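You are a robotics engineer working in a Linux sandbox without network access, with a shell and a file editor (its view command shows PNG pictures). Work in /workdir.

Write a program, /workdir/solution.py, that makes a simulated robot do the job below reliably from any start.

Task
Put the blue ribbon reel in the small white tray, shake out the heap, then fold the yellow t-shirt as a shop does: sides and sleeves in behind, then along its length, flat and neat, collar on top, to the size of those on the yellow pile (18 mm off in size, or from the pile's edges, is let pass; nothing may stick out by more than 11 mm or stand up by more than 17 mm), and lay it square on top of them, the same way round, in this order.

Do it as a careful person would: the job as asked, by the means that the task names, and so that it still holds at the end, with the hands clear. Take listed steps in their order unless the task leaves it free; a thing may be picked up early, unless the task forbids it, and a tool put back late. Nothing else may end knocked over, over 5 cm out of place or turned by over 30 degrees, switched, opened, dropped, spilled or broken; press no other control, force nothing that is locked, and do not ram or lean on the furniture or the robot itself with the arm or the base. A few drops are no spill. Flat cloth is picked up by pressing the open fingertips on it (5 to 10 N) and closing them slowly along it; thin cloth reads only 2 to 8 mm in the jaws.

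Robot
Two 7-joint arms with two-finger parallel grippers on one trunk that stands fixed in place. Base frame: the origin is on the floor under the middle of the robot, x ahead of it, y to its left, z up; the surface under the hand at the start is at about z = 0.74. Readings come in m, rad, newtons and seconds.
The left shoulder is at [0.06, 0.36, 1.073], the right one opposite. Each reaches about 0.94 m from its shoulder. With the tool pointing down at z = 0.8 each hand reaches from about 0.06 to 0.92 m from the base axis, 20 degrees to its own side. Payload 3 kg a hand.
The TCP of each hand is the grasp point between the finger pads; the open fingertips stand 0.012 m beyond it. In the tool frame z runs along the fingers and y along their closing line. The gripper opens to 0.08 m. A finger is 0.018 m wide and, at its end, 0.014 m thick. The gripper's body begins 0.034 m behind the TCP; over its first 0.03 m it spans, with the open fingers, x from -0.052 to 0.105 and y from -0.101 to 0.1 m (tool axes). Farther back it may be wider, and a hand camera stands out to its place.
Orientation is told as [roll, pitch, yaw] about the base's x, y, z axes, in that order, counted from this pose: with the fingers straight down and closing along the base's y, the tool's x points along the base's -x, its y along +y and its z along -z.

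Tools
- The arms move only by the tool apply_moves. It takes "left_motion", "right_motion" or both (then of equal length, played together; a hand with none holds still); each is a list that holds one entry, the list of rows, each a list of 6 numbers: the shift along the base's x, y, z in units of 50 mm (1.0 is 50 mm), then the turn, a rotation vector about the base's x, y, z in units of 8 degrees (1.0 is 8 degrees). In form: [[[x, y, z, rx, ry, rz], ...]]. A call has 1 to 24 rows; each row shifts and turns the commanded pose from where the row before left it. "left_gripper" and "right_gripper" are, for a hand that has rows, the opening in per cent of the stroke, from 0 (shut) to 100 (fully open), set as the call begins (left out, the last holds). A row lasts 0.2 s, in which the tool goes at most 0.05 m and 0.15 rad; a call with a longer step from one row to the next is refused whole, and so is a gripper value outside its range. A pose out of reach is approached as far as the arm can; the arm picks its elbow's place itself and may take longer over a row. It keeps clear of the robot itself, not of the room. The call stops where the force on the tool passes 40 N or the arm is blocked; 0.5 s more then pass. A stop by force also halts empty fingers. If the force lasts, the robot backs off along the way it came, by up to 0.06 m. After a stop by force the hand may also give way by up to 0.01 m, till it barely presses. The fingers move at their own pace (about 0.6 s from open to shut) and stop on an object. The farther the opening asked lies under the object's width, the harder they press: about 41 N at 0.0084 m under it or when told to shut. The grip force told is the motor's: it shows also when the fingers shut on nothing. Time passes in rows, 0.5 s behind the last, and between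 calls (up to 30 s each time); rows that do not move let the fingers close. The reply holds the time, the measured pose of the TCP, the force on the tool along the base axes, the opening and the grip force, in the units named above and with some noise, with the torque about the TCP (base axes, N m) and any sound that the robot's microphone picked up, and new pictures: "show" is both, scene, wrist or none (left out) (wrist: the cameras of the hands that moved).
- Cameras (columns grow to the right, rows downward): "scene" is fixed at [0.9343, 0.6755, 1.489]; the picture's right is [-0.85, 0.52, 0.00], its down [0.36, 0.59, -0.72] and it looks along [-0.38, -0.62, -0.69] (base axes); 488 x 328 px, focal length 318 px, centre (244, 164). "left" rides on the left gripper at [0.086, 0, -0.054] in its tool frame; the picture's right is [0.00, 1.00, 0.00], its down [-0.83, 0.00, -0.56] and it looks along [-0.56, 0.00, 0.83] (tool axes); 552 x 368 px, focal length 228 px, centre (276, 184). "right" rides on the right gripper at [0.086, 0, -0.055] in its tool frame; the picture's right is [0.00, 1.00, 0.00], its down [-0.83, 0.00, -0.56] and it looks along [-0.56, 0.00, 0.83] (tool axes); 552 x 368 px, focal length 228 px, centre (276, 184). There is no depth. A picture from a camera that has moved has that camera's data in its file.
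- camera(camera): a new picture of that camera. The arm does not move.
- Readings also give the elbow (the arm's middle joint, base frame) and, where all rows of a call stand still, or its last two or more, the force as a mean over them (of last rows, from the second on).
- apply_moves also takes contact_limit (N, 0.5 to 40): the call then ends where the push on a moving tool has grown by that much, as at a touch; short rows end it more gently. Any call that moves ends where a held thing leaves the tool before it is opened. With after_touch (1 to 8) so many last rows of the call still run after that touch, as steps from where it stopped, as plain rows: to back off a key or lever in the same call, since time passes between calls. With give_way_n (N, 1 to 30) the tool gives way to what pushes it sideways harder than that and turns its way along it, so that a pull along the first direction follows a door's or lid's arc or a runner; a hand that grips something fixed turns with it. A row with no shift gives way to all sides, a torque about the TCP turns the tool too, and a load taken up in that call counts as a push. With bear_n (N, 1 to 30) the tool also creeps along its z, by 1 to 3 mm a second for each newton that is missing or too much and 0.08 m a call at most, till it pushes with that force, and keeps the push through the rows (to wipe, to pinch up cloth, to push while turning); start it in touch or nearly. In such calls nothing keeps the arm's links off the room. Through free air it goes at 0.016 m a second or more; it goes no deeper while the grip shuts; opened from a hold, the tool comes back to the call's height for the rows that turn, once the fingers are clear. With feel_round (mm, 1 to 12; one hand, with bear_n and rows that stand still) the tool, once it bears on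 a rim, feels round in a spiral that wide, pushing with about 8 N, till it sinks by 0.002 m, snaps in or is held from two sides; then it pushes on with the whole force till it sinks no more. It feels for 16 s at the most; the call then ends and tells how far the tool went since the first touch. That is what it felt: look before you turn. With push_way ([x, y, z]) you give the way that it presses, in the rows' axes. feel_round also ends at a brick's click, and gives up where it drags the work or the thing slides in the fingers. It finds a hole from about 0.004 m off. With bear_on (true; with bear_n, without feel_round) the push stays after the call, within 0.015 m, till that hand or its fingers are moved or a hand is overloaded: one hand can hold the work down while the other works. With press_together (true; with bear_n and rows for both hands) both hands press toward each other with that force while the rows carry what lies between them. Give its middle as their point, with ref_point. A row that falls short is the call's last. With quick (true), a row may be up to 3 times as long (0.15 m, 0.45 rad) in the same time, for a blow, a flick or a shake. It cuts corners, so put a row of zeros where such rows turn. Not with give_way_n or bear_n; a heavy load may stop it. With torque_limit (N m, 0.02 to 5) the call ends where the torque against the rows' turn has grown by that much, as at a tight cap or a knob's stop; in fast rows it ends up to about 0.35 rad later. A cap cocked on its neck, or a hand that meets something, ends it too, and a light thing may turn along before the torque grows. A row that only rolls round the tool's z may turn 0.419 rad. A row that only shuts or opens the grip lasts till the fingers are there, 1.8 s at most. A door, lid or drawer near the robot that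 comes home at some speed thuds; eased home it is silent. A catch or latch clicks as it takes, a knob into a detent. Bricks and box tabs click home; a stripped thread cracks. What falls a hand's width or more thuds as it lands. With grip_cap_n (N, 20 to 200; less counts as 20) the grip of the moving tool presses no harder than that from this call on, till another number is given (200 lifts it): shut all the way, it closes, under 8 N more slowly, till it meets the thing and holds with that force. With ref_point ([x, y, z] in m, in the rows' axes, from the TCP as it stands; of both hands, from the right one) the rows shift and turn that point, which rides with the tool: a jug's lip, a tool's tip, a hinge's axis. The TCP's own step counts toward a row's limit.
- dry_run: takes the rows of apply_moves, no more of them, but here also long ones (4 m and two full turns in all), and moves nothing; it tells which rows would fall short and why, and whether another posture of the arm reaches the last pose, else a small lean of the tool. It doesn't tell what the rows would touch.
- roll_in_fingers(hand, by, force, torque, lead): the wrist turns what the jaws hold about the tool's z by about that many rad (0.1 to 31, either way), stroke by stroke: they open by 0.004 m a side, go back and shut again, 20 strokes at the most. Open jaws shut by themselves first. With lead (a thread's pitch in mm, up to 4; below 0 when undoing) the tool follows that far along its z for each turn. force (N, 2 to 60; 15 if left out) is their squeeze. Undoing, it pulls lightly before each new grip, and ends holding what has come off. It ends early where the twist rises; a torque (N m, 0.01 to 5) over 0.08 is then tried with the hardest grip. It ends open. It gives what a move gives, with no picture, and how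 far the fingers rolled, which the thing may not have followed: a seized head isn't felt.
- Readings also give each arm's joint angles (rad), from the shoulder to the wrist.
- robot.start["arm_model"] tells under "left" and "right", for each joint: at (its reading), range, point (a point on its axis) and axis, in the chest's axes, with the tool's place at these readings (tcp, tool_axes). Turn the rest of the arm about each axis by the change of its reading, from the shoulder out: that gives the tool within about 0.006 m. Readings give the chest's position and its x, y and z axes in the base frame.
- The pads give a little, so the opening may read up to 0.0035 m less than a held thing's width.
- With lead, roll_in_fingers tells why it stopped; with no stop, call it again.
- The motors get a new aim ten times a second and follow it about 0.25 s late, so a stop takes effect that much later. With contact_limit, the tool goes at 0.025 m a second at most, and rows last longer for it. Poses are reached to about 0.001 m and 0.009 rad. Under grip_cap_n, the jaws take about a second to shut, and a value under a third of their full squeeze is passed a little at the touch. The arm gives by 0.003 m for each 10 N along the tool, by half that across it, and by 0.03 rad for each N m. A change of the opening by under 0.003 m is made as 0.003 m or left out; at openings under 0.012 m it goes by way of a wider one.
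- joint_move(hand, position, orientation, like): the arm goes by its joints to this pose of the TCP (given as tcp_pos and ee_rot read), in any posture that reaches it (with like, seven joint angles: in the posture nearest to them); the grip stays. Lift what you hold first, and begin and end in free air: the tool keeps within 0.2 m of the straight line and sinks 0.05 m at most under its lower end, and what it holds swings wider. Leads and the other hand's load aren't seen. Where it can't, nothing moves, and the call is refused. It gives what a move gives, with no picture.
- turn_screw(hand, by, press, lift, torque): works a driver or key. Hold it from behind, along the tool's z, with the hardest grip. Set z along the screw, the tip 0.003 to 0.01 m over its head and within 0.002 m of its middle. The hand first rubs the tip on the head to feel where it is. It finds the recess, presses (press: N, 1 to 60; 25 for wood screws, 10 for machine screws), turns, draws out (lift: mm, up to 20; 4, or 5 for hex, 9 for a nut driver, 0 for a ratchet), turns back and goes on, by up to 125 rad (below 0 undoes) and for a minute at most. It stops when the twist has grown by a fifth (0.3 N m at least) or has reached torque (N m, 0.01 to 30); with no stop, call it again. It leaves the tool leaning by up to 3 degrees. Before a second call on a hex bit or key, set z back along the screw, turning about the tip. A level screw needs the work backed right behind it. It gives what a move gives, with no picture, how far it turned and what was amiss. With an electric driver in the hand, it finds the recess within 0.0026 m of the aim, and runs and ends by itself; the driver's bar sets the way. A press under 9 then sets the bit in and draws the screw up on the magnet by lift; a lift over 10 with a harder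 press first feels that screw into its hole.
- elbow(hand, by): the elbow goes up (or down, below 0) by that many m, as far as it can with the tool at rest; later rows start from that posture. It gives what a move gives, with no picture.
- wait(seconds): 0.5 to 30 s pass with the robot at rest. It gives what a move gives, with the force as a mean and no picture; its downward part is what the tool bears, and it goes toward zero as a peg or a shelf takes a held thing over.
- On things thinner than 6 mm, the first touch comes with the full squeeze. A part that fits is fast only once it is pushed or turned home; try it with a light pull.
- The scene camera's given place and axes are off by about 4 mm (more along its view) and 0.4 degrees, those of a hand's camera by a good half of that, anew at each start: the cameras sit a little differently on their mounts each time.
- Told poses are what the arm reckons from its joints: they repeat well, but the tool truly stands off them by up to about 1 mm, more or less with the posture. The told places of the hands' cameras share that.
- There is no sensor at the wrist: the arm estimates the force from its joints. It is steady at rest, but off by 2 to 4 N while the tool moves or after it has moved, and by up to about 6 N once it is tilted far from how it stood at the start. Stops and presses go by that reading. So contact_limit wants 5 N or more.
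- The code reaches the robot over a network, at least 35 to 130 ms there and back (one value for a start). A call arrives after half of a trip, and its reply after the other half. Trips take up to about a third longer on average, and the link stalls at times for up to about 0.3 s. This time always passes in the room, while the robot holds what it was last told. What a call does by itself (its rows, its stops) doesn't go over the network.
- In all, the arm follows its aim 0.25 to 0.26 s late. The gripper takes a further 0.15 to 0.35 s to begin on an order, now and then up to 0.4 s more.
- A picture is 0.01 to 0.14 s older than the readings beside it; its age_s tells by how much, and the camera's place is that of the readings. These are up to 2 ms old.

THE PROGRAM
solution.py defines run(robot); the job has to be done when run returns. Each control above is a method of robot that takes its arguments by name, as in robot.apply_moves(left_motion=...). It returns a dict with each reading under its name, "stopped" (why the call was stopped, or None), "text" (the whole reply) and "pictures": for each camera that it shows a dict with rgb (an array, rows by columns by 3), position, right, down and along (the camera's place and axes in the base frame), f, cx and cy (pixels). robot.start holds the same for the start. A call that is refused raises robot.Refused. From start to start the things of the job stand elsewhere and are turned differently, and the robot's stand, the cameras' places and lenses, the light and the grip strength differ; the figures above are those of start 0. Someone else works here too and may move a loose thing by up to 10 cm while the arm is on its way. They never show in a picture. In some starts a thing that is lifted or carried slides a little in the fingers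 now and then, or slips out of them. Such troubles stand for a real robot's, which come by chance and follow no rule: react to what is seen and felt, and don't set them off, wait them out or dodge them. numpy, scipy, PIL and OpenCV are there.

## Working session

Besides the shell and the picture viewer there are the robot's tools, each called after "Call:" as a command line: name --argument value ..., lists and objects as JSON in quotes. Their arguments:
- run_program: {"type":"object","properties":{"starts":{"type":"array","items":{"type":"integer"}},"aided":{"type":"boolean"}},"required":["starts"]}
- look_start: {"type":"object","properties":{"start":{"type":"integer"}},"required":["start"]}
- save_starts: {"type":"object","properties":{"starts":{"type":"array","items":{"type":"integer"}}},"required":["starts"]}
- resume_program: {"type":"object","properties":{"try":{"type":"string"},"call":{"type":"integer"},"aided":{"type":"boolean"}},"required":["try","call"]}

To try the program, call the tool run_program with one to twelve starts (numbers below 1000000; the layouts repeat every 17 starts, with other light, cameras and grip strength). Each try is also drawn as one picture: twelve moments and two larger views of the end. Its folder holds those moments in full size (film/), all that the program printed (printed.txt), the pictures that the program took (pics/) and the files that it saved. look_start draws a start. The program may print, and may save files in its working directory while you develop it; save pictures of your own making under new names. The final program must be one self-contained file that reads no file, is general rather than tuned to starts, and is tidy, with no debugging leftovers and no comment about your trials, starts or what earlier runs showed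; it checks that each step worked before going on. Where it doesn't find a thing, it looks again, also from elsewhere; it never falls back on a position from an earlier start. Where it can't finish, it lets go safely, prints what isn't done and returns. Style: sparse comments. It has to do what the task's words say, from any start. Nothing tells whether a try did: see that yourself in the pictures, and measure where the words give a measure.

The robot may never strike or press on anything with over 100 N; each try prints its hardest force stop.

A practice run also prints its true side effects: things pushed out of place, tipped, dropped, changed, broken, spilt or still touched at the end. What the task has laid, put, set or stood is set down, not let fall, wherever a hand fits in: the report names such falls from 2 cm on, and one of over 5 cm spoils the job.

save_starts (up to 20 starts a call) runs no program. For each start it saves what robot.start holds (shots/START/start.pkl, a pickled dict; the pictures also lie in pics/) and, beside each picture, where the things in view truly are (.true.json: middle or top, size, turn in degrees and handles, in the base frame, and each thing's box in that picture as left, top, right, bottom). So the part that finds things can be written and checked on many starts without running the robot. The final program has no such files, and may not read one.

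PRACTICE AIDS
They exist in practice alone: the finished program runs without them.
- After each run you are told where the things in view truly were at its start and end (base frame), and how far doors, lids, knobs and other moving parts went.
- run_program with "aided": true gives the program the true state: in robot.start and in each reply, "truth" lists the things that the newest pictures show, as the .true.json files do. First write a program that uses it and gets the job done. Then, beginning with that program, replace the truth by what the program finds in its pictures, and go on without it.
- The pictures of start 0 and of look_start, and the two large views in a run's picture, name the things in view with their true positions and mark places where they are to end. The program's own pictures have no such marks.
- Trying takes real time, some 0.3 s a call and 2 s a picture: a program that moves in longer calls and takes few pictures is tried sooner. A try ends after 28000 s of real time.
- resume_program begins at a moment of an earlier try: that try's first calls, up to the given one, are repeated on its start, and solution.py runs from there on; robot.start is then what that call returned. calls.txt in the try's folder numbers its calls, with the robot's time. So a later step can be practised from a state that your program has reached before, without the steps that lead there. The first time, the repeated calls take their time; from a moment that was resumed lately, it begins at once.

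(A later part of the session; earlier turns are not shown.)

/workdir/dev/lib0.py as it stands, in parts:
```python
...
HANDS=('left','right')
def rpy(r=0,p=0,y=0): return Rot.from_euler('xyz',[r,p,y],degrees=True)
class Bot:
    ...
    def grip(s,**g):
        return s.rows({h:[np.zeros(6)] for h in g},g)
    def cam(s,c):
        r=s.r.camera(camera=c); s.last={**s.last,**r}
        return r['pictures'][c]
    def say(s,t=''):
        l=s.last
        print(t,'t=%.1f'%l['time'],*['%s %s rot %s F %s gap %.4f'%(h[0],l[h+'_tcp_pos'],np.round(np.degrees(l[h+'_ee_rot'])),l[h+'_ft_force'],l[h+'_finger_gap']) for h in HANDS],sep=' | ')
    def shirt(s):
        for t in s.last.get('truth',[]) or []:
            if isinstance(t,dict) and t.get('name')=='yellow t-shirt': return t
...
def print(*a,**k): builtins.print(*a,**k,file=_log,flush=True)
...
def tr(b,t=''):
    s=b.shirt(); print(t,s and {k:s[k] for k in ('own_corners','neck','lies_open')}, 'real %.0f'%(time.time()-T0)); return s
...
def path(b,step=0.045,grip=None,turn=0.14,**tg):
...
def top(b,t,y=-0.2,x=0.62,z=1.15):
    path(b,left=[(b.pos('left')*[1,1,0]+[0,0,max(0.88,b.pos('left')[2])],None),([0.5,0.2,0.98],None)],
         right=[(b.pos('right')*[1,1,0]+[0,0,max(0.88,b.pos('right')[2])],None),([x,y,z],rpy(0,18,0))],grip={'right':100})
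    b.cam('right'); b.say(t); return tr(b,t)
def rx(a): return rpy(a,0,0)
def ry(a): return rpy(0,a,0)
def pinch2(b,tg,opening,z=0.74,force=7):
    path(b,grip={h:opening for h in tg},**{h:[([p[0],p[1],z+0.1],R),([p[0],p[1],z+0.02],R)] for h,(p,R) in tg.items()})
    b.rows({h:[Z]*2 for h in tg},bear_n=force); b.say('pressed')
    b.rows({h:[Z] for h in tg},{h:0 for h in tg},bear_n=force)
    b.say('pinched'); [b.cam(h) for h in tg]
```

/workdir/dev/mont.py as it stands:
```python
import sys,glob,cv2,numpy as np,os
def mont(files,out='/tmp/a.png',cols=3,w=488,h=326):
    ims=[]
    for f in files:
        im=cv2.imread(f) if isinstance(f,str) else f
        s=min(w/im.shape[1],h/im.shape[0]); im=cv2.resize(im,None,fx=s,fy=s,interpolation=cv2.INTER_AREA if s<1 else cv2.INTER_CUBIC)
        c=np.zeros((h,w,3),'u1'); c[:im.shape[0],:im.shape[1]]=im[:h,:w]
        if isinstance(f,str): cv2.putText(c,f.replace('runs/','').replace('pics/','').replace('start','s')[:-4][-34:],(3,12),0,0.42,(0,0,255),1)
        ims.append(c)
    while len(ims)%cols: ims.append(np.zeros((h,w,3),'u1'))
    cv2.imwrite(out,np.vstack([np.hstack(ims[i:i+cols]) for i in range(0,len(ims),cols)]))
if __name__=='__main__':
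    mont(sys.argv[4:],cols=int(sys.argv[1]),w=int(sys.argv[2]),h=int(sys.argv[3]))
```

View /tmp/a.png

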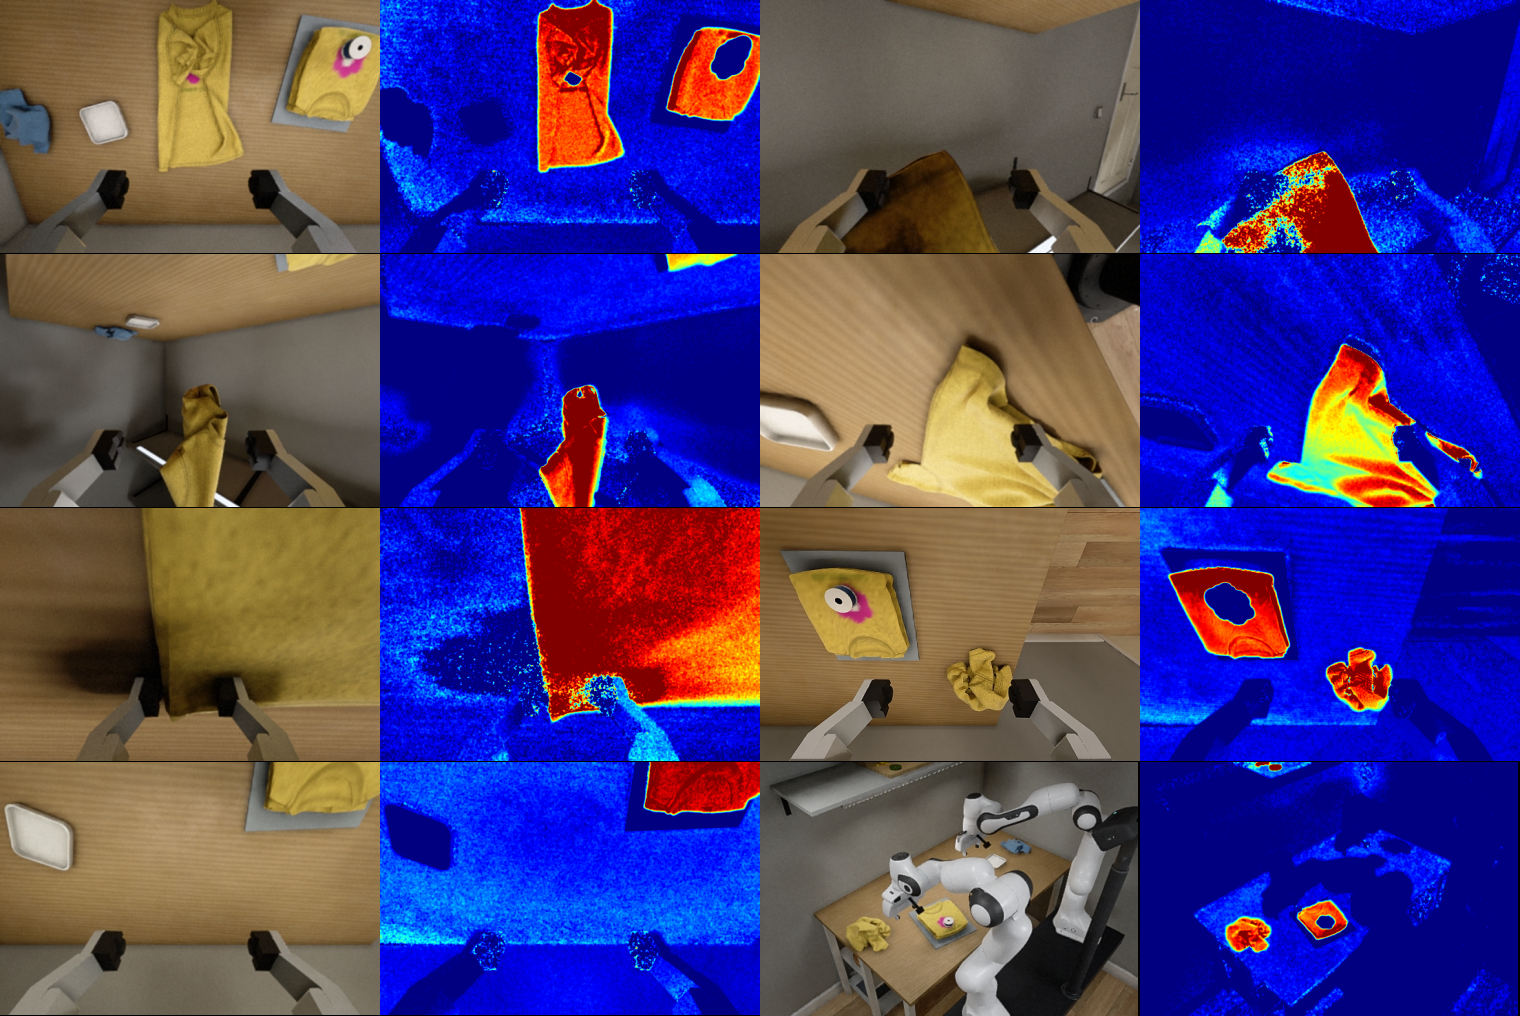

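```bash
cd /workdir; cat >> dev/lib0.py <<'EOF'
def side(b,h,s,p0,y1,R0,hgt,R1=None,zend=0.772,opening=40,out=0.015):
    pinch2(b,{h:(p0,R0)},opening)
    p0=np.r_[p0,0.756]; p1=np.array([p0[0],y1,zend]); d=p1-p0; up=np.array([0,0,1.]); R1=rx(18*s)*R0 if R1 is None else R1
    path(b,step=0.025,**{h:[(p0+0.18*d+0.7*hgt*up,R0),(p0+0.5*d+hgt*up,R0),(p0+0.85*d+0.55*hgt*up,R1),(p1,R1)]}); b.cam(h); b.say('folded')
    b.grip(**{h:35})
    path(b,step=0.025,**{h:[(p1+[0,-s*out,0.003],R1),(p1+[0,-s*(out+0.03),0.06],R0)]}); b.cam(h)
EOF
cat dev/lib0.py > solution.py; cat >> solution.py <<'EOF'
def run(robot):
    b=Bot(robot)
    if 'left_tcp_pos' not in b.last: b.last=robot.wait(seconds=0.5)
    yc=-0.188; vf=0.1075
    path(b,right=[([0.6,-0.5,0.95],rpy())],left=[([0.78,-0.02,0.9],ry(-18))])
    side(b,'left',1,[0.805,-0.028],yc+0.043,ry(-19),0.04,R1=rx(8)*ry(-25),zend=0.77,opening=36)
    path(b,left=[([0.55,0.02,0.88],rpy())],right=[([0.7,-0.42,0.9],rpy())])
    side(b,'right',-1,[0.825,-0.345],yc-0.043,rpy(),0.04,zend=0.768,opening=36)
    top(b,'corners')
    path(b,right=[([0.5,-0.5,0.95],rpy())],left=[([0.49,0.01,0.9],rpy())])
    side(b,'left',1,[0.47,0.016],yc+2*vf-0.204,rx(3),0.062)
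    path(b,left=[([0.45,0.15,0.9],rpy())],right=[([0.48,-0.42,0.9],rpy())])
    side(b,'right',-1,[0.47,-0.385],yc-2*vf+0.197,rpy(),0.062,zend=0.776)
    top(b,'strip'); print(b.shirt())
    Rl=rx(-8)*rpy(0,0,-90); Rr=rx(8)*rpy(0,0,90)
    path(b,left=[([0.42,yc+0.12,0.9],Rl)],right=[([0.42,yc-0.12,0.9],Rr)])
    pinch2(b,{'left':([0.396,yc+0.085],Rl),'right':([0.396,yc-0.085],Rr)},48)
    def at(x,z,t=0): return {'left':([x,yc+0.085,z],ry(t)*Rl),'right':([x,yc-0.085,z],ry(t)*Rr)}
    def both(*w,**k): return path(b,**{h:[a[h] for a in w] for h in HANDS},**k)
    both(at(0.39,0.775),at(0.31,0.78),step=0.025); b.say('back'); tr(b)
    both(at(0.36,0.86),at(0.50,0.93),step=0.03); b.say('half'); tr(b); b.cam('left'); b.cam('right'); b.cam('scene')
    both(at(0.62,0.89,5),at(0.70,0.82,10),at(0.73,0.785,10),step=0.03); b.say('over'); tr(b); b.cam('left'); b.cam('right')
    b.grip(left=45,right=45)
    both(at(0.745,0.79,5),at(0.745,0.87,0),step=0.025)
    top(b,'packet'); print(b.shirt()); b.cam('scene')
EOF
```

```text
(no output)
```

Call:
resume_program --try "007_start13" --call 70 --aided true

```text
start 13: the program ran to its end; ended at 191 s after 63 calls; force stops 0; side effects: none; picture: runs/010_start13/film.png
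truly, at the start (base frame, m): blue ribbon reel middle [0.48, 0.21, 0.8], turned -98.0 degrees; small white tray top [0.681, -0.468, 0.744], turned -75.0 degrees; yellow t-shirt middle [0.746, 0.473, 0.775], its own corners (two of the hem, then the upper outer ends) [[0.807, 0.494, 0.741], [0.753, 0.451, 0.741], [0.642, 0.491, 0.742], [0.724, 0.514, 0.741]], the middle of its top edge [0.731, 0.495, 0.817], 17% lying open; folded yellow t-shirt middle [0.546, 0.201, 0.779], turned -97.0 degrees; folded yellow t-shirt middle [0.552, 0.196, 0.758], turned -98.0 degrees; grey pile mat middle [0.55, 0.201, 0.744], turned -98.0 degrees
truly, at the end (base frame, m): blue ribbon reel middle [0.478, 0.212, 0.8], turned -97.0 degrees; small white tray top [0.681, -0.468, 0.744], turned -75.0 degrees; yellow t-shirt middle [0.492, -0.181, 0.747], its own corners (two of the hem, then the upper outer ends) [[0.744, -0.215, 0.755], [0.715, -0.037, 0.766], [0.36, -0.127, 0.762], [0.401, -0.252, 0.779]], the middle of its top edge [0.289, -0.202, 0.731], 58% lying open; folded yellow t-shirt middle [0.546, 0.208, 0.779], turned -96.0 degrees; folded yellow t-shirt middle [0.551, 0.196, 0.758], turned -99.0 degrees; grey pile mat middle [0.55, 0.201, 0.744], turned -98.0 degrees
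```

```bash
cd /workdir; d=$(ls -d runs/* | tail -1); echo $d; cut -c1-330 $d/log.txt | sed 's/ F \[[^]]*\]//g'; tail -1 $d/calls.txt; python3 dev/mont.py 5 304 203 $(ls $d/pics/*.png | tail -24)
```

```text
runs/010_start13
pressed | t=119.9 | l [0.8055, -0.0283, 0.7578] rot [ -0. -19.   0.] gap 0.0292 | r [0.6006, -0.498, 0.9499] rot [0. 0. 0.] gap 0.0403
pinched | t=121.4 | l [0.8071, -0.0289, 0.7569] rot [ -0. -19.   0.] gap 0.0034 | r [0.6004, -0.498, 0.95] rot [0. 0. 0.] gap 0.0403
SHORT left 0.093 0.17 ['time: 122.6', 'left hand out of reach, approached as far as the arm can: row 3 (row 3: the arm is stretched; short by 0.015 m and 0.0 rad)', 'stops so far: 1, the hardest at 50 N']
folded | t=122.6 | l [0.8045, -0.0537, 0.7863] rot [  0. -19.   0.] gap 0.0034 | r [0.6006, -0.4981, 0.9498] rot [0. 0. 0.] gap 0.0403
SHORT left 0.142 0.0 ['time: 124.7', 'left hand out of reach, approached as far as the arm can: row 1 (row 1: the arm is stretched; short by 0.02 m and 0.035 rad)', 'stops so far: 1, the hardest at 50 N']
pressed | t=131.4 | l [0.5497, 0.0206, 0.8802] rot [-0.  0.  0.] gap 0.0283 | r [0.8254, -0.3451, 0.7567] rot [-0. -0.  0.] gap 0.0283
pinched | t=133.2 | l [0.5496, 0.0207, 0.8803] rot [-0.  0.  0.] gap 0.0283 | r [0.8258, -0.3447, 0.7555] rot [ 0. -0.  0.] gap 0.0021
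folded | t=135.9 | l [0.5496, 0.0206, 0.8803] rot [-0.  0.  0.] gap 0.0283 | r [0.8247, -0.2314, 0.7653] rot [-18.   0.  -0.] gap 0.0021
corners | t=141.2 | l [0.5005, 0.2002, 0.9801] rot [-0.  0.  0.] gap 0.0283 | r [0.6194, -0.1989, 1.1488] rot [ 0. 18. -0.] gap 0.0798
corners {'own_corners': [[0.846, -0.235, 0.753], [0.833, -0.019, 0.744], [0.465, -0.019, 0.741], [0.533, -0.356, 0.741]], 'neck': [0.371, -0.195, 0.742], 'lies_open': 0.83} real 180
pressed | t=146.7 | l [0.4697, 0.0161, 0.7589] rot [ 3.  0. -0.] gap 0.0323 | r [0.4998, -0.501, 0.9499] rot [-0.  0.  0.] gap 0.0798
pinched | t=148.4 | l [0.47, 0.016, 0.7576] rot [ 3. -0. -0.] gap 0.0021 | r [0.4997, -0.5011, 0.9499] rot [-0.  0.  0.] gap 0.0798
folded | t=151.3 | l [0.4696, -0.1765, 0.7707] rot [21. -0. -0.] gap 0.0023 | r [0.4997, -0.5011, 0.9499] rot [-0.  0.  0.] gap 0.0798
pressed | t=158.9 | l [0.4506, 0.1508, 0.8998] rot [-0.  0. -0.] gap 0.0283 | r [0.4698, -0.3844, 0.7556] rot [ 0.  0. -0.] gap 0.0321
pinched | t=160.5 | l [0.4504, 0.1509, 0.8999] rot [-0.  0. -0.] gap 0.0283 | r [0.4698, -0.3841, 0.7552] rot [ 0. -0. -0.] gap 0.0021
folded | t=163.3 | l [0.4503, 0.1506, 0.9] rot [ 0.  0. -0.] gap 0.0283 | r [0.4704, -0.2071, 0.7723] rot [-18.   0.  -0.] gap 0.0021
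strip | t=168.2 | l [0.4999, 0.2002, 0.9797] rot [-0.  0. -0.] gap 0.0283 | r [0.6204, -0.2003, 1.1502] rot [ 0. 18. -0.] gap 0.0798
strip {'own_corners': [[0.838, -0.229, 0.753], [0.812, -0.047, 0.766], [0.459, -0.133, 0.763], [0.503, -0.253, 0.777]], 'neck': [0.375, -0.196, 0.742], 'lies_open': 0.58} real 286
{'name': 'yellow t-shirt', 'centre': [0.59, -0.187, 0.748], 'corners': [[0.374, -0.094, 0.744], [0.392, -0.284, 0.749], [0.849, -0.281, 0.751], [0.819, -0.04, 0.754]], 'top_z': 0.783, 'own_corners': [[0.838, -0.229, 0.753], [0.812, -0.047, 0.766], [0.459, -0.133, 0.763], [0.503, -0.253, 0.777]], 'lies_open': 0.58, 'neck': [0.375
pressed | t=174.3 | l [0.3958, -0.1045, 0.7573] rot [  0.  -8. -90.] gap 0.0380 | r [0.3962, -0.2728, 0.7572] rot [ 0. -8. 90.] gap 0.0382
pinched | t=176.3 | l [0.397, -0.1048, 0.7575] rot [  0.  -8. -90.] gap 0.0053 | r [0.3966, -0.2719, 0.7575] rot [-0. -8. 90.] gap 0.0021
back | t=178.5 | l [0.3088, -0.103, 0.777] rot [ -0.  -8. -90.] gap 0.0050 | r [0.31, -0.2739, 0.7774] rot [ 0. -8. 90.] gap 0.0021
 {'own_corners': [[0.744, -0.214, 0.755], [0.716, -0.039, 0.765], [0.357, -0.129, 0.766], [0.396, -0.254, 0.779]], 'neck': [0.29, -0.196, 0.764], 'lies_open': 0.57} real 343
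SHORT left 0.222 0.01 ['time: 179.3', "right hand out of reach, approached as far as the arm can: row 1 (row 1: the arm would meet the robot's body; short by 0.024 m and 0.0 rad)", 'stops so far: 1, the hardest at 50 N']
SHORT right 0.244 0.01 ['time: 179.3', "right hand out of reach, approached as far as the arm can: row 1 (row 1: the arm would meet the robot's body; short by 0.024 m and 0.0 rad)", 'stops so far: 1, the hardest at 50 N']
half | t=179.3 | l [0.3215, -0.1015, 0.7978] rot [ -0.  -8. -90.] gap 0.0050 | r [0.3098, -0.2737, 0.7775] rot [ 0. -8. 90.] gap 0.0021
 {'own_corners': [[0.744, -0.214, 0.755], [0.715, -0.038, 0.765], [0.365, -0.127, 0.769], [0.397, -0.254, 0.779]], 'neck': [0.298, -0.195, 0.776], 'lies_open': 0.56} real 349
SHORT left 0.382 0.16 ['time: 180.2', "right hand out of reach, approached as far as the arm can: row 1 (row 1: the arm would meet the robot's body; short by 0.019 m and 0.0 rad)", 'stops so far: 1, the hardest at 50 N']
SHORT right 0.409 0.16 ['time: 180.2', "right hand out of reach, approached as far as the arm can: row 1 (row 1: the arm would meet the robot's body; short by 0.019 m and 0.0 rad)", 'stops so far: 1, the hardest at 50 N']
over | t=180.2 | l [0.3486, -0.102, 0.8063] rot [ -1.  -8. -90.] gap 0.0050 | r [0.3207, -0.2733, 0.7815] rot [ 1. -8. 90.] gap 0.0021
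 {'own_corners': [[0.744, -0.215, 0.755], [0.715, -0.037, 0.766], [0.378, -0.129, 0.768], [0.401, -0.252, 0.779]], 'neck': [0.317, -0.194, 0.783], 'lies_open': 0.54} real 361
SHORT left 0.084 0.08 ['time: 186.1', 'left hand out of reach, approached as far as the arm can: row 16 (row 16: the arm is stretched; short by 0.004 m and 0.0 rad)', 'stops so far: 1, the hardest at 50 N']
SHORT right 0.084 0.08 ['time: 186.1', 'left hand out of reach, approached as far as the arm can: row 16 (row 16: the arm is stretched; short by 0.004 m and 0.0 rad)', 'stops so far: 1, the hardest at 50 N']
packet | t=190.4 | l [0.5013, 0.2006, 0.9797] rot [ -5.  -8. -89.] gap 0.0361 | r [0.6208, -0.1994, 1.1492] rot [ 0. 18.  0.] gap 0.0800
packet {'own_corners': [[0.744, -0.215, 0.755], [0.715, -0.037, 0.766], [0.36, -0.127, 0.762], [0.401, -0.252, 0.779]], 'neck': [0.289, -0.202, 0.731], 'lies_open': 0.58} real 394
{'name': 'yellow t-shirt', 'centre': [0.492, -0.181, 0.747], 'corners': [[0.279, -0.099, 0.739], [0.298, -0.285, 0.753], [0.758, -0.265, 0.755], [0.722, -0.03, 0.754]], 'top_z': 0.784, 'own_corners': [[0.744, -0.215, 0.755], [0.715, -0.037, 0.766], [0.36, -0.127, 0.762], [0.401, -0.252, 0.779]], 'lies_open': 0.58, 'neck': [0.289
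133 190.5 s camera
```

View /tmp/a.png

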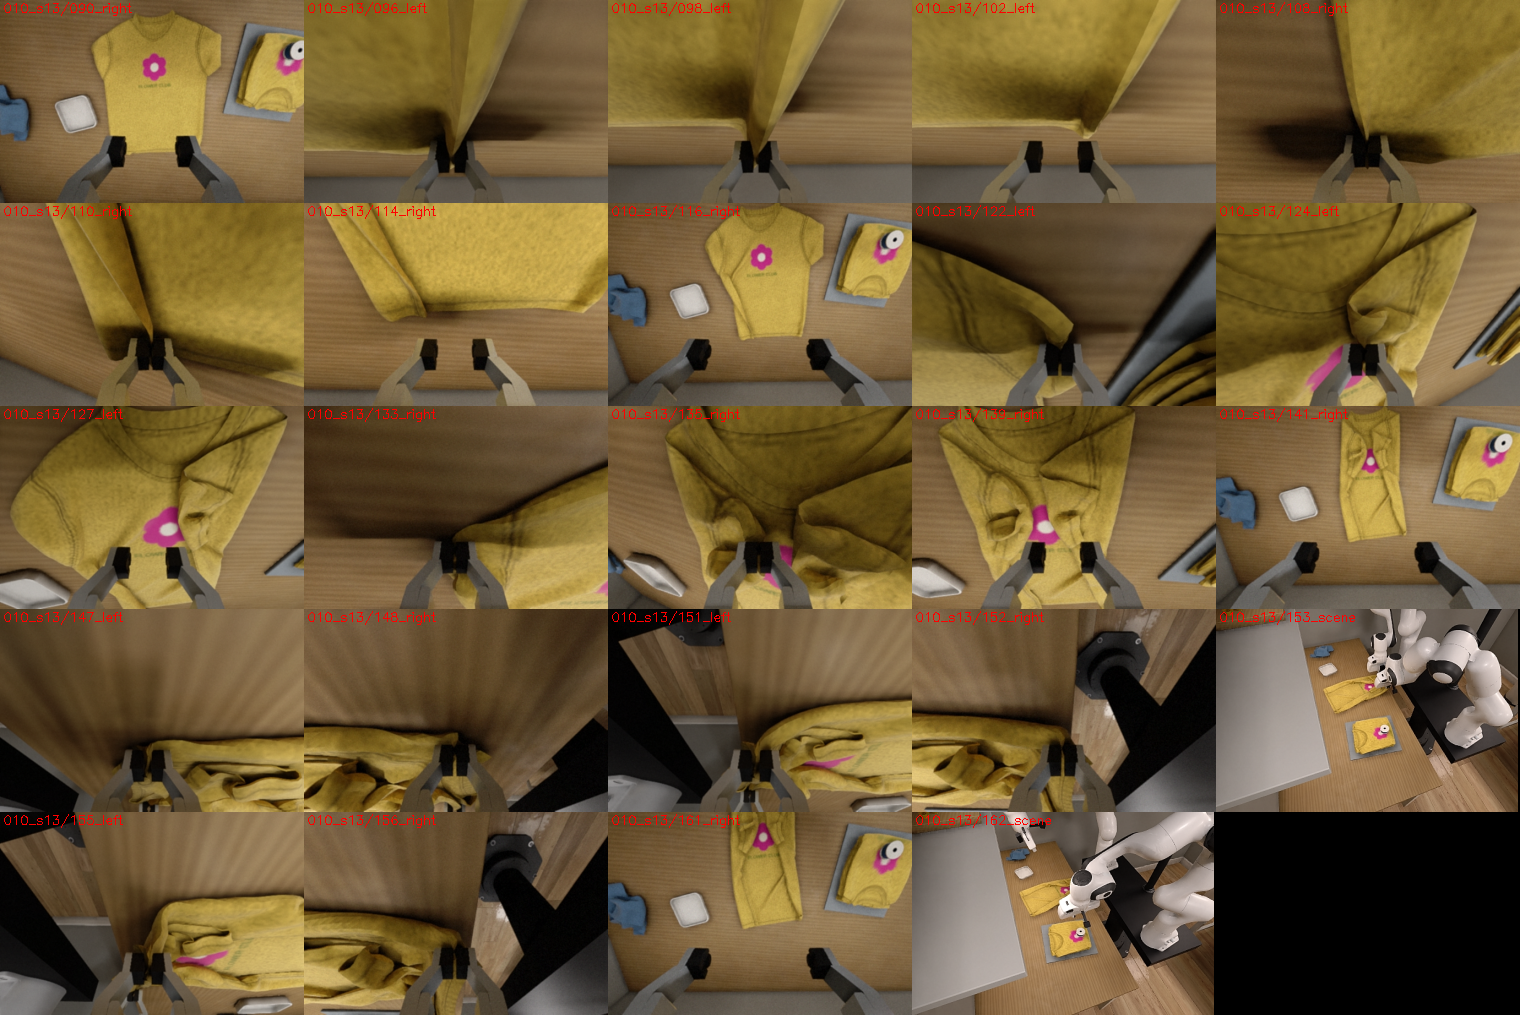

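```bash
cd /workdir; ls; ls runs; ls dev; cat dev/lib0.py; cat dev/kin.py; cat dev/util.py
```

```text
dev
pics
runs
shots
solution.py
start0
002_start0
003_start0
004_start0
004_start2
004_start4
004_start6
005_start0
005_start13
005_start2
005_start5
005_start6
005_start8
006_start13
007_start13
008_start13
009_start13
010_start13
kin.py
lib0.py
mont.py
top.py
util.py
import numpy as np, cv2, time, json, os
from scipy.spatial.transform import Rotation as Rot
HANDS=('left','right')
def rpy(r=0,p=0,y=0): return Rot.from_euler('xyz',[r,p,y],degrees=True)
class Bot:
    def __init__(s,robot):
        s.r=robot; s.last=robot.start; s.n=0
    def pos(s,h): return np.array(s.last[h+'_tcp_pos'])
    def rot(s,h): return Rot.from_euler('xyz',s.last[h+'_ee_rot'])
    def rows(s,rows,grip=None,**kw):
        n=max(len(v) for v in rows.values())
        for i in range(0,n,24):
            a=dict(kw)
            for h,v in rows.items():
                v=np.array(v,float)[i:i+24]
                a[h+'_motion']=[np.hstack([v[:,:3]/0.05,v[:,3:]/np.radians(8)]).tolist()]
                if grip and h in grip: a[h+'_gripper']=float(grip[h])
            s.last=s.r.apply_moves(**a)
            if s.last['stopped']:
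                print('STOP',s.last['stopped']); break
        return s.last
    def go(s,step=0.045,grip=None,hold=0,**tg):
        kw={k:tg.pop(k) for k in list(tg) if k not in HANDS}
        d={}
        for h,t in tg.items():
            p,R=t
            dp=np.zeros(3) if p is None else np.array(p)-s.pos(h)
            dr=np.zeros(3) if R is None else (R*s.rot(h).inv()).as_rotvec()
            d[h]=np.r_[dp,dr]
        n=max(1,*[int(np.ceil(max(np.linalg.norm(v[:3])/step,np.linalg.norm(v[3:])/0.14))) for v in d.values()])
        return s.rows({h:[v/n]*n+[np.zeros(6)]*hold for h,v in d.items()},grip,**kw)
    def grip(s,**g):
        return s.rows({h:[np.zeros(6)] for h in g},g)
    def cam(s,c):
        r=s.r.camera(camera=c); s.last={**s.last,**r}
        return r['pictures'][c]
    def say(s,t=''):
        l=s.last
        print(t,'t=%.1f'%l['time'],*['%s %s rot %s F %s gap %.4f'%(h[0],l[h+'_tcp_pos'],np.round(np.degrees(l[h+'_ee_rot'])),l[h+'_ft_force'],l[h+'_finger_gap']) for h in HANDS],sep=' | ')
    def shirt(s):
        for t in s.last.get('truth',[]) or []:
            if isinstance(t,dict) and t.get('name')=='yellow t-shirt': return t
SH={'left':np.array([0.06,0.36]),'right':np.array([0.06,-0.36])}
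def other(h): return 'left' if h=='right' else 'right'
def lean(az,t,yaw=None):
    a=np.radians(az); return Rot.from_rotvec(np.radians(t)*np.array([np.sin(a),-np.cos(a),0]))*rpy(0,0,az if yaw is None else yaw)
def azim(h,p):
    d=np.array(p[:2])-SH[h]; return np.degrees(np.arctan2(d[1],d[0]))
def uvec(az): return np.array([np.cos(np.radians(az)),np.sin(np.radians(az)),0])
import builtins
_log=open('log.txt','a')
def print(*a,**k): builtins.print(*a,**k,file=_log,flush=True)
T0=time.time()
def tr(b,t=''):
    s=b.shirt(); print(t,s and {k:s[k] for k in ('own_corners','neck','lies_open')}, 'real %.0f'%(time.time()-T0)); return s
def startno(): return int(os.getcwd().split('start')[-1].split('_')[0])
def path(b,step=0.045,grip=None,turn=0.14,**tg):
    kw={k:tg.pop(k) for k in list(tg) if k not in HANDS}
    cur={h:(b.pos(h),b.rot(h)) for h in tg}; rows={h:[] for h in tg}
    for i in range(max(len(v) for v in tg.values())):
        d={}
        for h,v in tg.items():
            p,R=v[min(i,len(v)-1)]; p=cur[h][0] if p is None else np.array(p,float); R=cur[h][1] if R is None else R
            d[h]=np.r_[p-cur[h][0],(R*cur[h][1].inv()).as_rotvec()]; cur[h]=(p,R)
        n=max(1,*[int(np.ceil(max(np.linalg.norm(v[:3])/step,np.linalg.norm(v[3:])/turn))) for v in d.values()])
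        for h in d: rows[h]+=[d[h]/n]*n
    r=b.rows(rows,grip,**kw)
    for h in tg:
        e=np.linalg.norm(cur[h][0]-b.pos(h)); er=(cur[h][1]*b.rot(h).inv()).magnitude()
        if e>0.006 or er>0.06: print('SHORT',h,round(e,3),round(er,2),[l for l in r['text'].split('\n') if ': [' not in l and 'finger_' not in l])
    return r
Z=np.zeros(6)
def pinch(b,tg,opening=45,force=7,z=0.74,pics=False):
    path(b,grip={h:opening for h in tg},**{h:[([p[0],p[1],z+0.07],R),([p[0],p[1],z+0.018],R)] for h,(p,R) in tg.items()})
    b.rows({h:[Z]*4 for h in tg},bear_n=force); b.say('pressed')
    if pics: [b.cam(h) for h in tg]
    b.rows({h:[Z]*4 for h in tg},{h:0 for h in tg},bear_n=force); b.say('pinched')
    if pics: [b.cam(h) for h in tg]

def top(b,t,y=-0.2,x=0.62,z=1.15):
    path(b,left=[(b.pos('left')*[1,1,0]+[0,0,max(0.88,b.pos('left')[2])],None),([0.5,0.2,0.98],None)],
         right=[(b.pos('right')*[1,1,0]+[0,0,max(0.88,b.pos('right')[2])],None),([x,y,z],rpy(0,18,0))],grip={'right':100})
    b.cam('right'); b.say(t); return tr(b,t)
def rx(a): return rpy(a,0,0)
def ry(a): return rpy(0,a,0)
def pinch2(b,tg,opening,z=0.74,force=7):
    path(b,grip={h:opening for h in tg},**{h:[([p[0],p[1],z+0.1],R),([p[0],p[1],z+0.02],R)] for h,(p,R) in tg.items()})
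    b.rows({h:[Z]*2 for h in tg},bear_n=force); b.say('pressed')
    b.rows({h:[Z] for h in tg},{h:0 for h in tg},bear_n=force)
    b.say('pinched'); [b.cam(h) for h in tg]
def side(b,h,s,p0,y1,R0,hgt,R1=None,zend=0.772,opening=40,out=0.015):
    pinch2(b,{h:(p0,R0)},opening)
    p0=np.r_[p0,0.756]; p1=np.array([p0[0],y1,zend]); d=p1-p0; up=np.array([0,0,1.]); R1=rx(18*s)*R0 if R1 is None else R1
    path(b,step=0.025,**{h:[(p0+0.18*d+0.7*hgt*up,R0),(p0+0.5*d+hgt*up,R0),(p0+0.85*d+0.55*hgt*up,R1),(p1,R1)]}); b.cam(h); b.say('folded')
    b.grip(**{h:35})
    path(b,step=0.025,**{h:[(p1+[0,-s*out,0.003],R1),(p1+[0,-s*(out+0.03),0.06],R0)]}); b.cam(h)
import numpy as np, pickle
from scipy.spatial.transform import Rotation as Rot
from scipy.optimize import least_squares
S=pickle.load(open('/workdir/shots/0/start.pkl','rb'))
R0=np.diag([-1.,1,-1])
def rod(a,t):
    K=np.array([[0,-a[2],a[1]],[a[2],0,-a[0]],[-a[1],a[0],0]]); return np.eye(3)+np.sin(t)*K+(1-np.cos(t))*K@K
class Arm:
    def __init__(s,h):
        m=S['arm_model'][h]; s.at=np.array(m['at']); s.lim=np.array(m['range']); s.p=np.array(m['point'])+[0,0,1.073]
        s.a=np.array(m['axis']); s.a/=np.linalg.norm(s.a,axis=1)[:,None]; s.tcp=np.array(m['tcp'])+[0,0,1.073]; s.R=np.array(m['tool_axes']).T
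    def fk(s,q):
        R=np.eye(3);t=np.zeros(3);P=[];A=[]
        for i in range(7):
            P.append(R@s.p[i]+t);A.append(R@s.a[i])
            Q=rod(s.a[i],q[i]-s.at[i]); t=t+R@(s.p[i]-Q@s.p[i]); R=R@Q
        return R@s.tcp+t,R@s.R,np.array(P),np.array(A)
    def ik(s,p,R,q=None,it=150):
        q=s.at.copy() if q is None else q.copy(); Rt=R.as_matrix()@R0
        for k in range(it):
            x,Rc,P,A=s.fk(q); e=np.r_[p-x,0.3*Rot.from_matrix(Rt@Rc.T).as_rotvec()]
            if np.linalg.norm(e)<3e-4: break
            J=np.vstack([np.cross(A,x-P).T,0.3*A.T])
            w=np.clip(np.minimum(q-s.lim[:,0],s.lim[:,1]-q)/0.3,0.02,1)
            g=J.T@e; w=np.where((g>0)==(q<s.lim.mean(1)),1,w)
            dq=w*(J.T@np.linalg.solve((J*w)@J.T+1e-3*np.eye(6),e)); dq*=min(1,0.2/np.abs(dq).max())
            q=np.clip(q+dq,s.lim[:,0]+0.03,s.lim[:,1]-0.03)
        return q,np.linalg.norm(e)
def rpy(r=0,p=0,y=0): return Rot.from_euler('xyz',[r,p,y],degrees=True)
def lean(az,t,yaw=0):
    a=np.radians(az); return Rot.from_rotvec(np.radians(t)*np.array([np.sin(a),-np.cos(a),0]))*rpy(0,0,yaw)
if __name__=='__main__':
    L=Arm('left')
    for z,t in [(0.752,0),(0.752,20),(0.752,35),(0.752,50),(1.0,0),(1.0,35),(1.3,0),(1.3,45),(1.4,60),(1.4,90)]:
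        ok=[]
        for r in np.arange(0.2,1.05,0.02):
            q,e=L.ik(np.array([0.06+r,0.36,z]),lean(0,t))
            if e<1e-3: ok.append(r)
        print(z,t,min(ok),max(ok))
import numpy as np, cv2, pickle, json
def project(p, P):
    P=np.asarray(P,float); d=P-np.asarray(p['position'])
    z=d@np.asarray(p['along'])
    return np.stack([p['cx']+p['f']*(d@np.asarray(p['right']))/z, p['cy']+p['f']*(d@np.asarray(p['down']))/z],-1), z
def ortho(p,z=0.74,x=(0.2,1.2),y=(-1.1,0.8),res=0.002):
    xs=np.arange(x[1],x[0],-res); ys=np.arange(y[1],y[0],-res)
    X,Y=np.meshgrid(xs,ys,indexing='ij')
    uv,d=project(p,np.stack([X,Y,np.full_like(X,z)],-1))
    uv[d<0.01]=-100
    return cv2.remap(p['rgb'],(uv[...,0]-.5).astype('f4'),(uv[...,1]-.5).astype('f4'),cv2.INTER_LINEAR)
def grid(im,x,y,res,step=0.1):
    im=im.copy()
    for v in np.arange(np.ceil(x[0]/step)*step,x[1],step):
        r=int((x[1]-v)/res); cv2.line(im,(0,r),(12,r),(255,0,0),1); cv2.putText(im,'%.1f'%v,(14,r+4),0,0.4,(255,0,0))
        for w in np.arange(np.ceil(y[0]/step)*step,y[1],step):
            cv2.circle(im,(int((y[1]-w)/res),r),1,(255,0,0),-1)
    for v in np.arange(np.ceil(y[0]/step)*step,y[1],step):
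        c=int((y[1]-v)/res); cv2.putText(im,'%.1f'%v,(c-12,12),0,0.4,(255,0,0))
    return im
def loadpic(path):
    p=json.load(open(path.replace('.png','.json')))
    p={k:np.array(v) if isinstance(v,list) else v for k,v in p.items()}
    p['rgb']=cv2.imread(path)[...,::-1].copy()
    return p
def save(path,im): cv2.imwrite(path,im[...,::-1] if im.ndim==3 else im)
```

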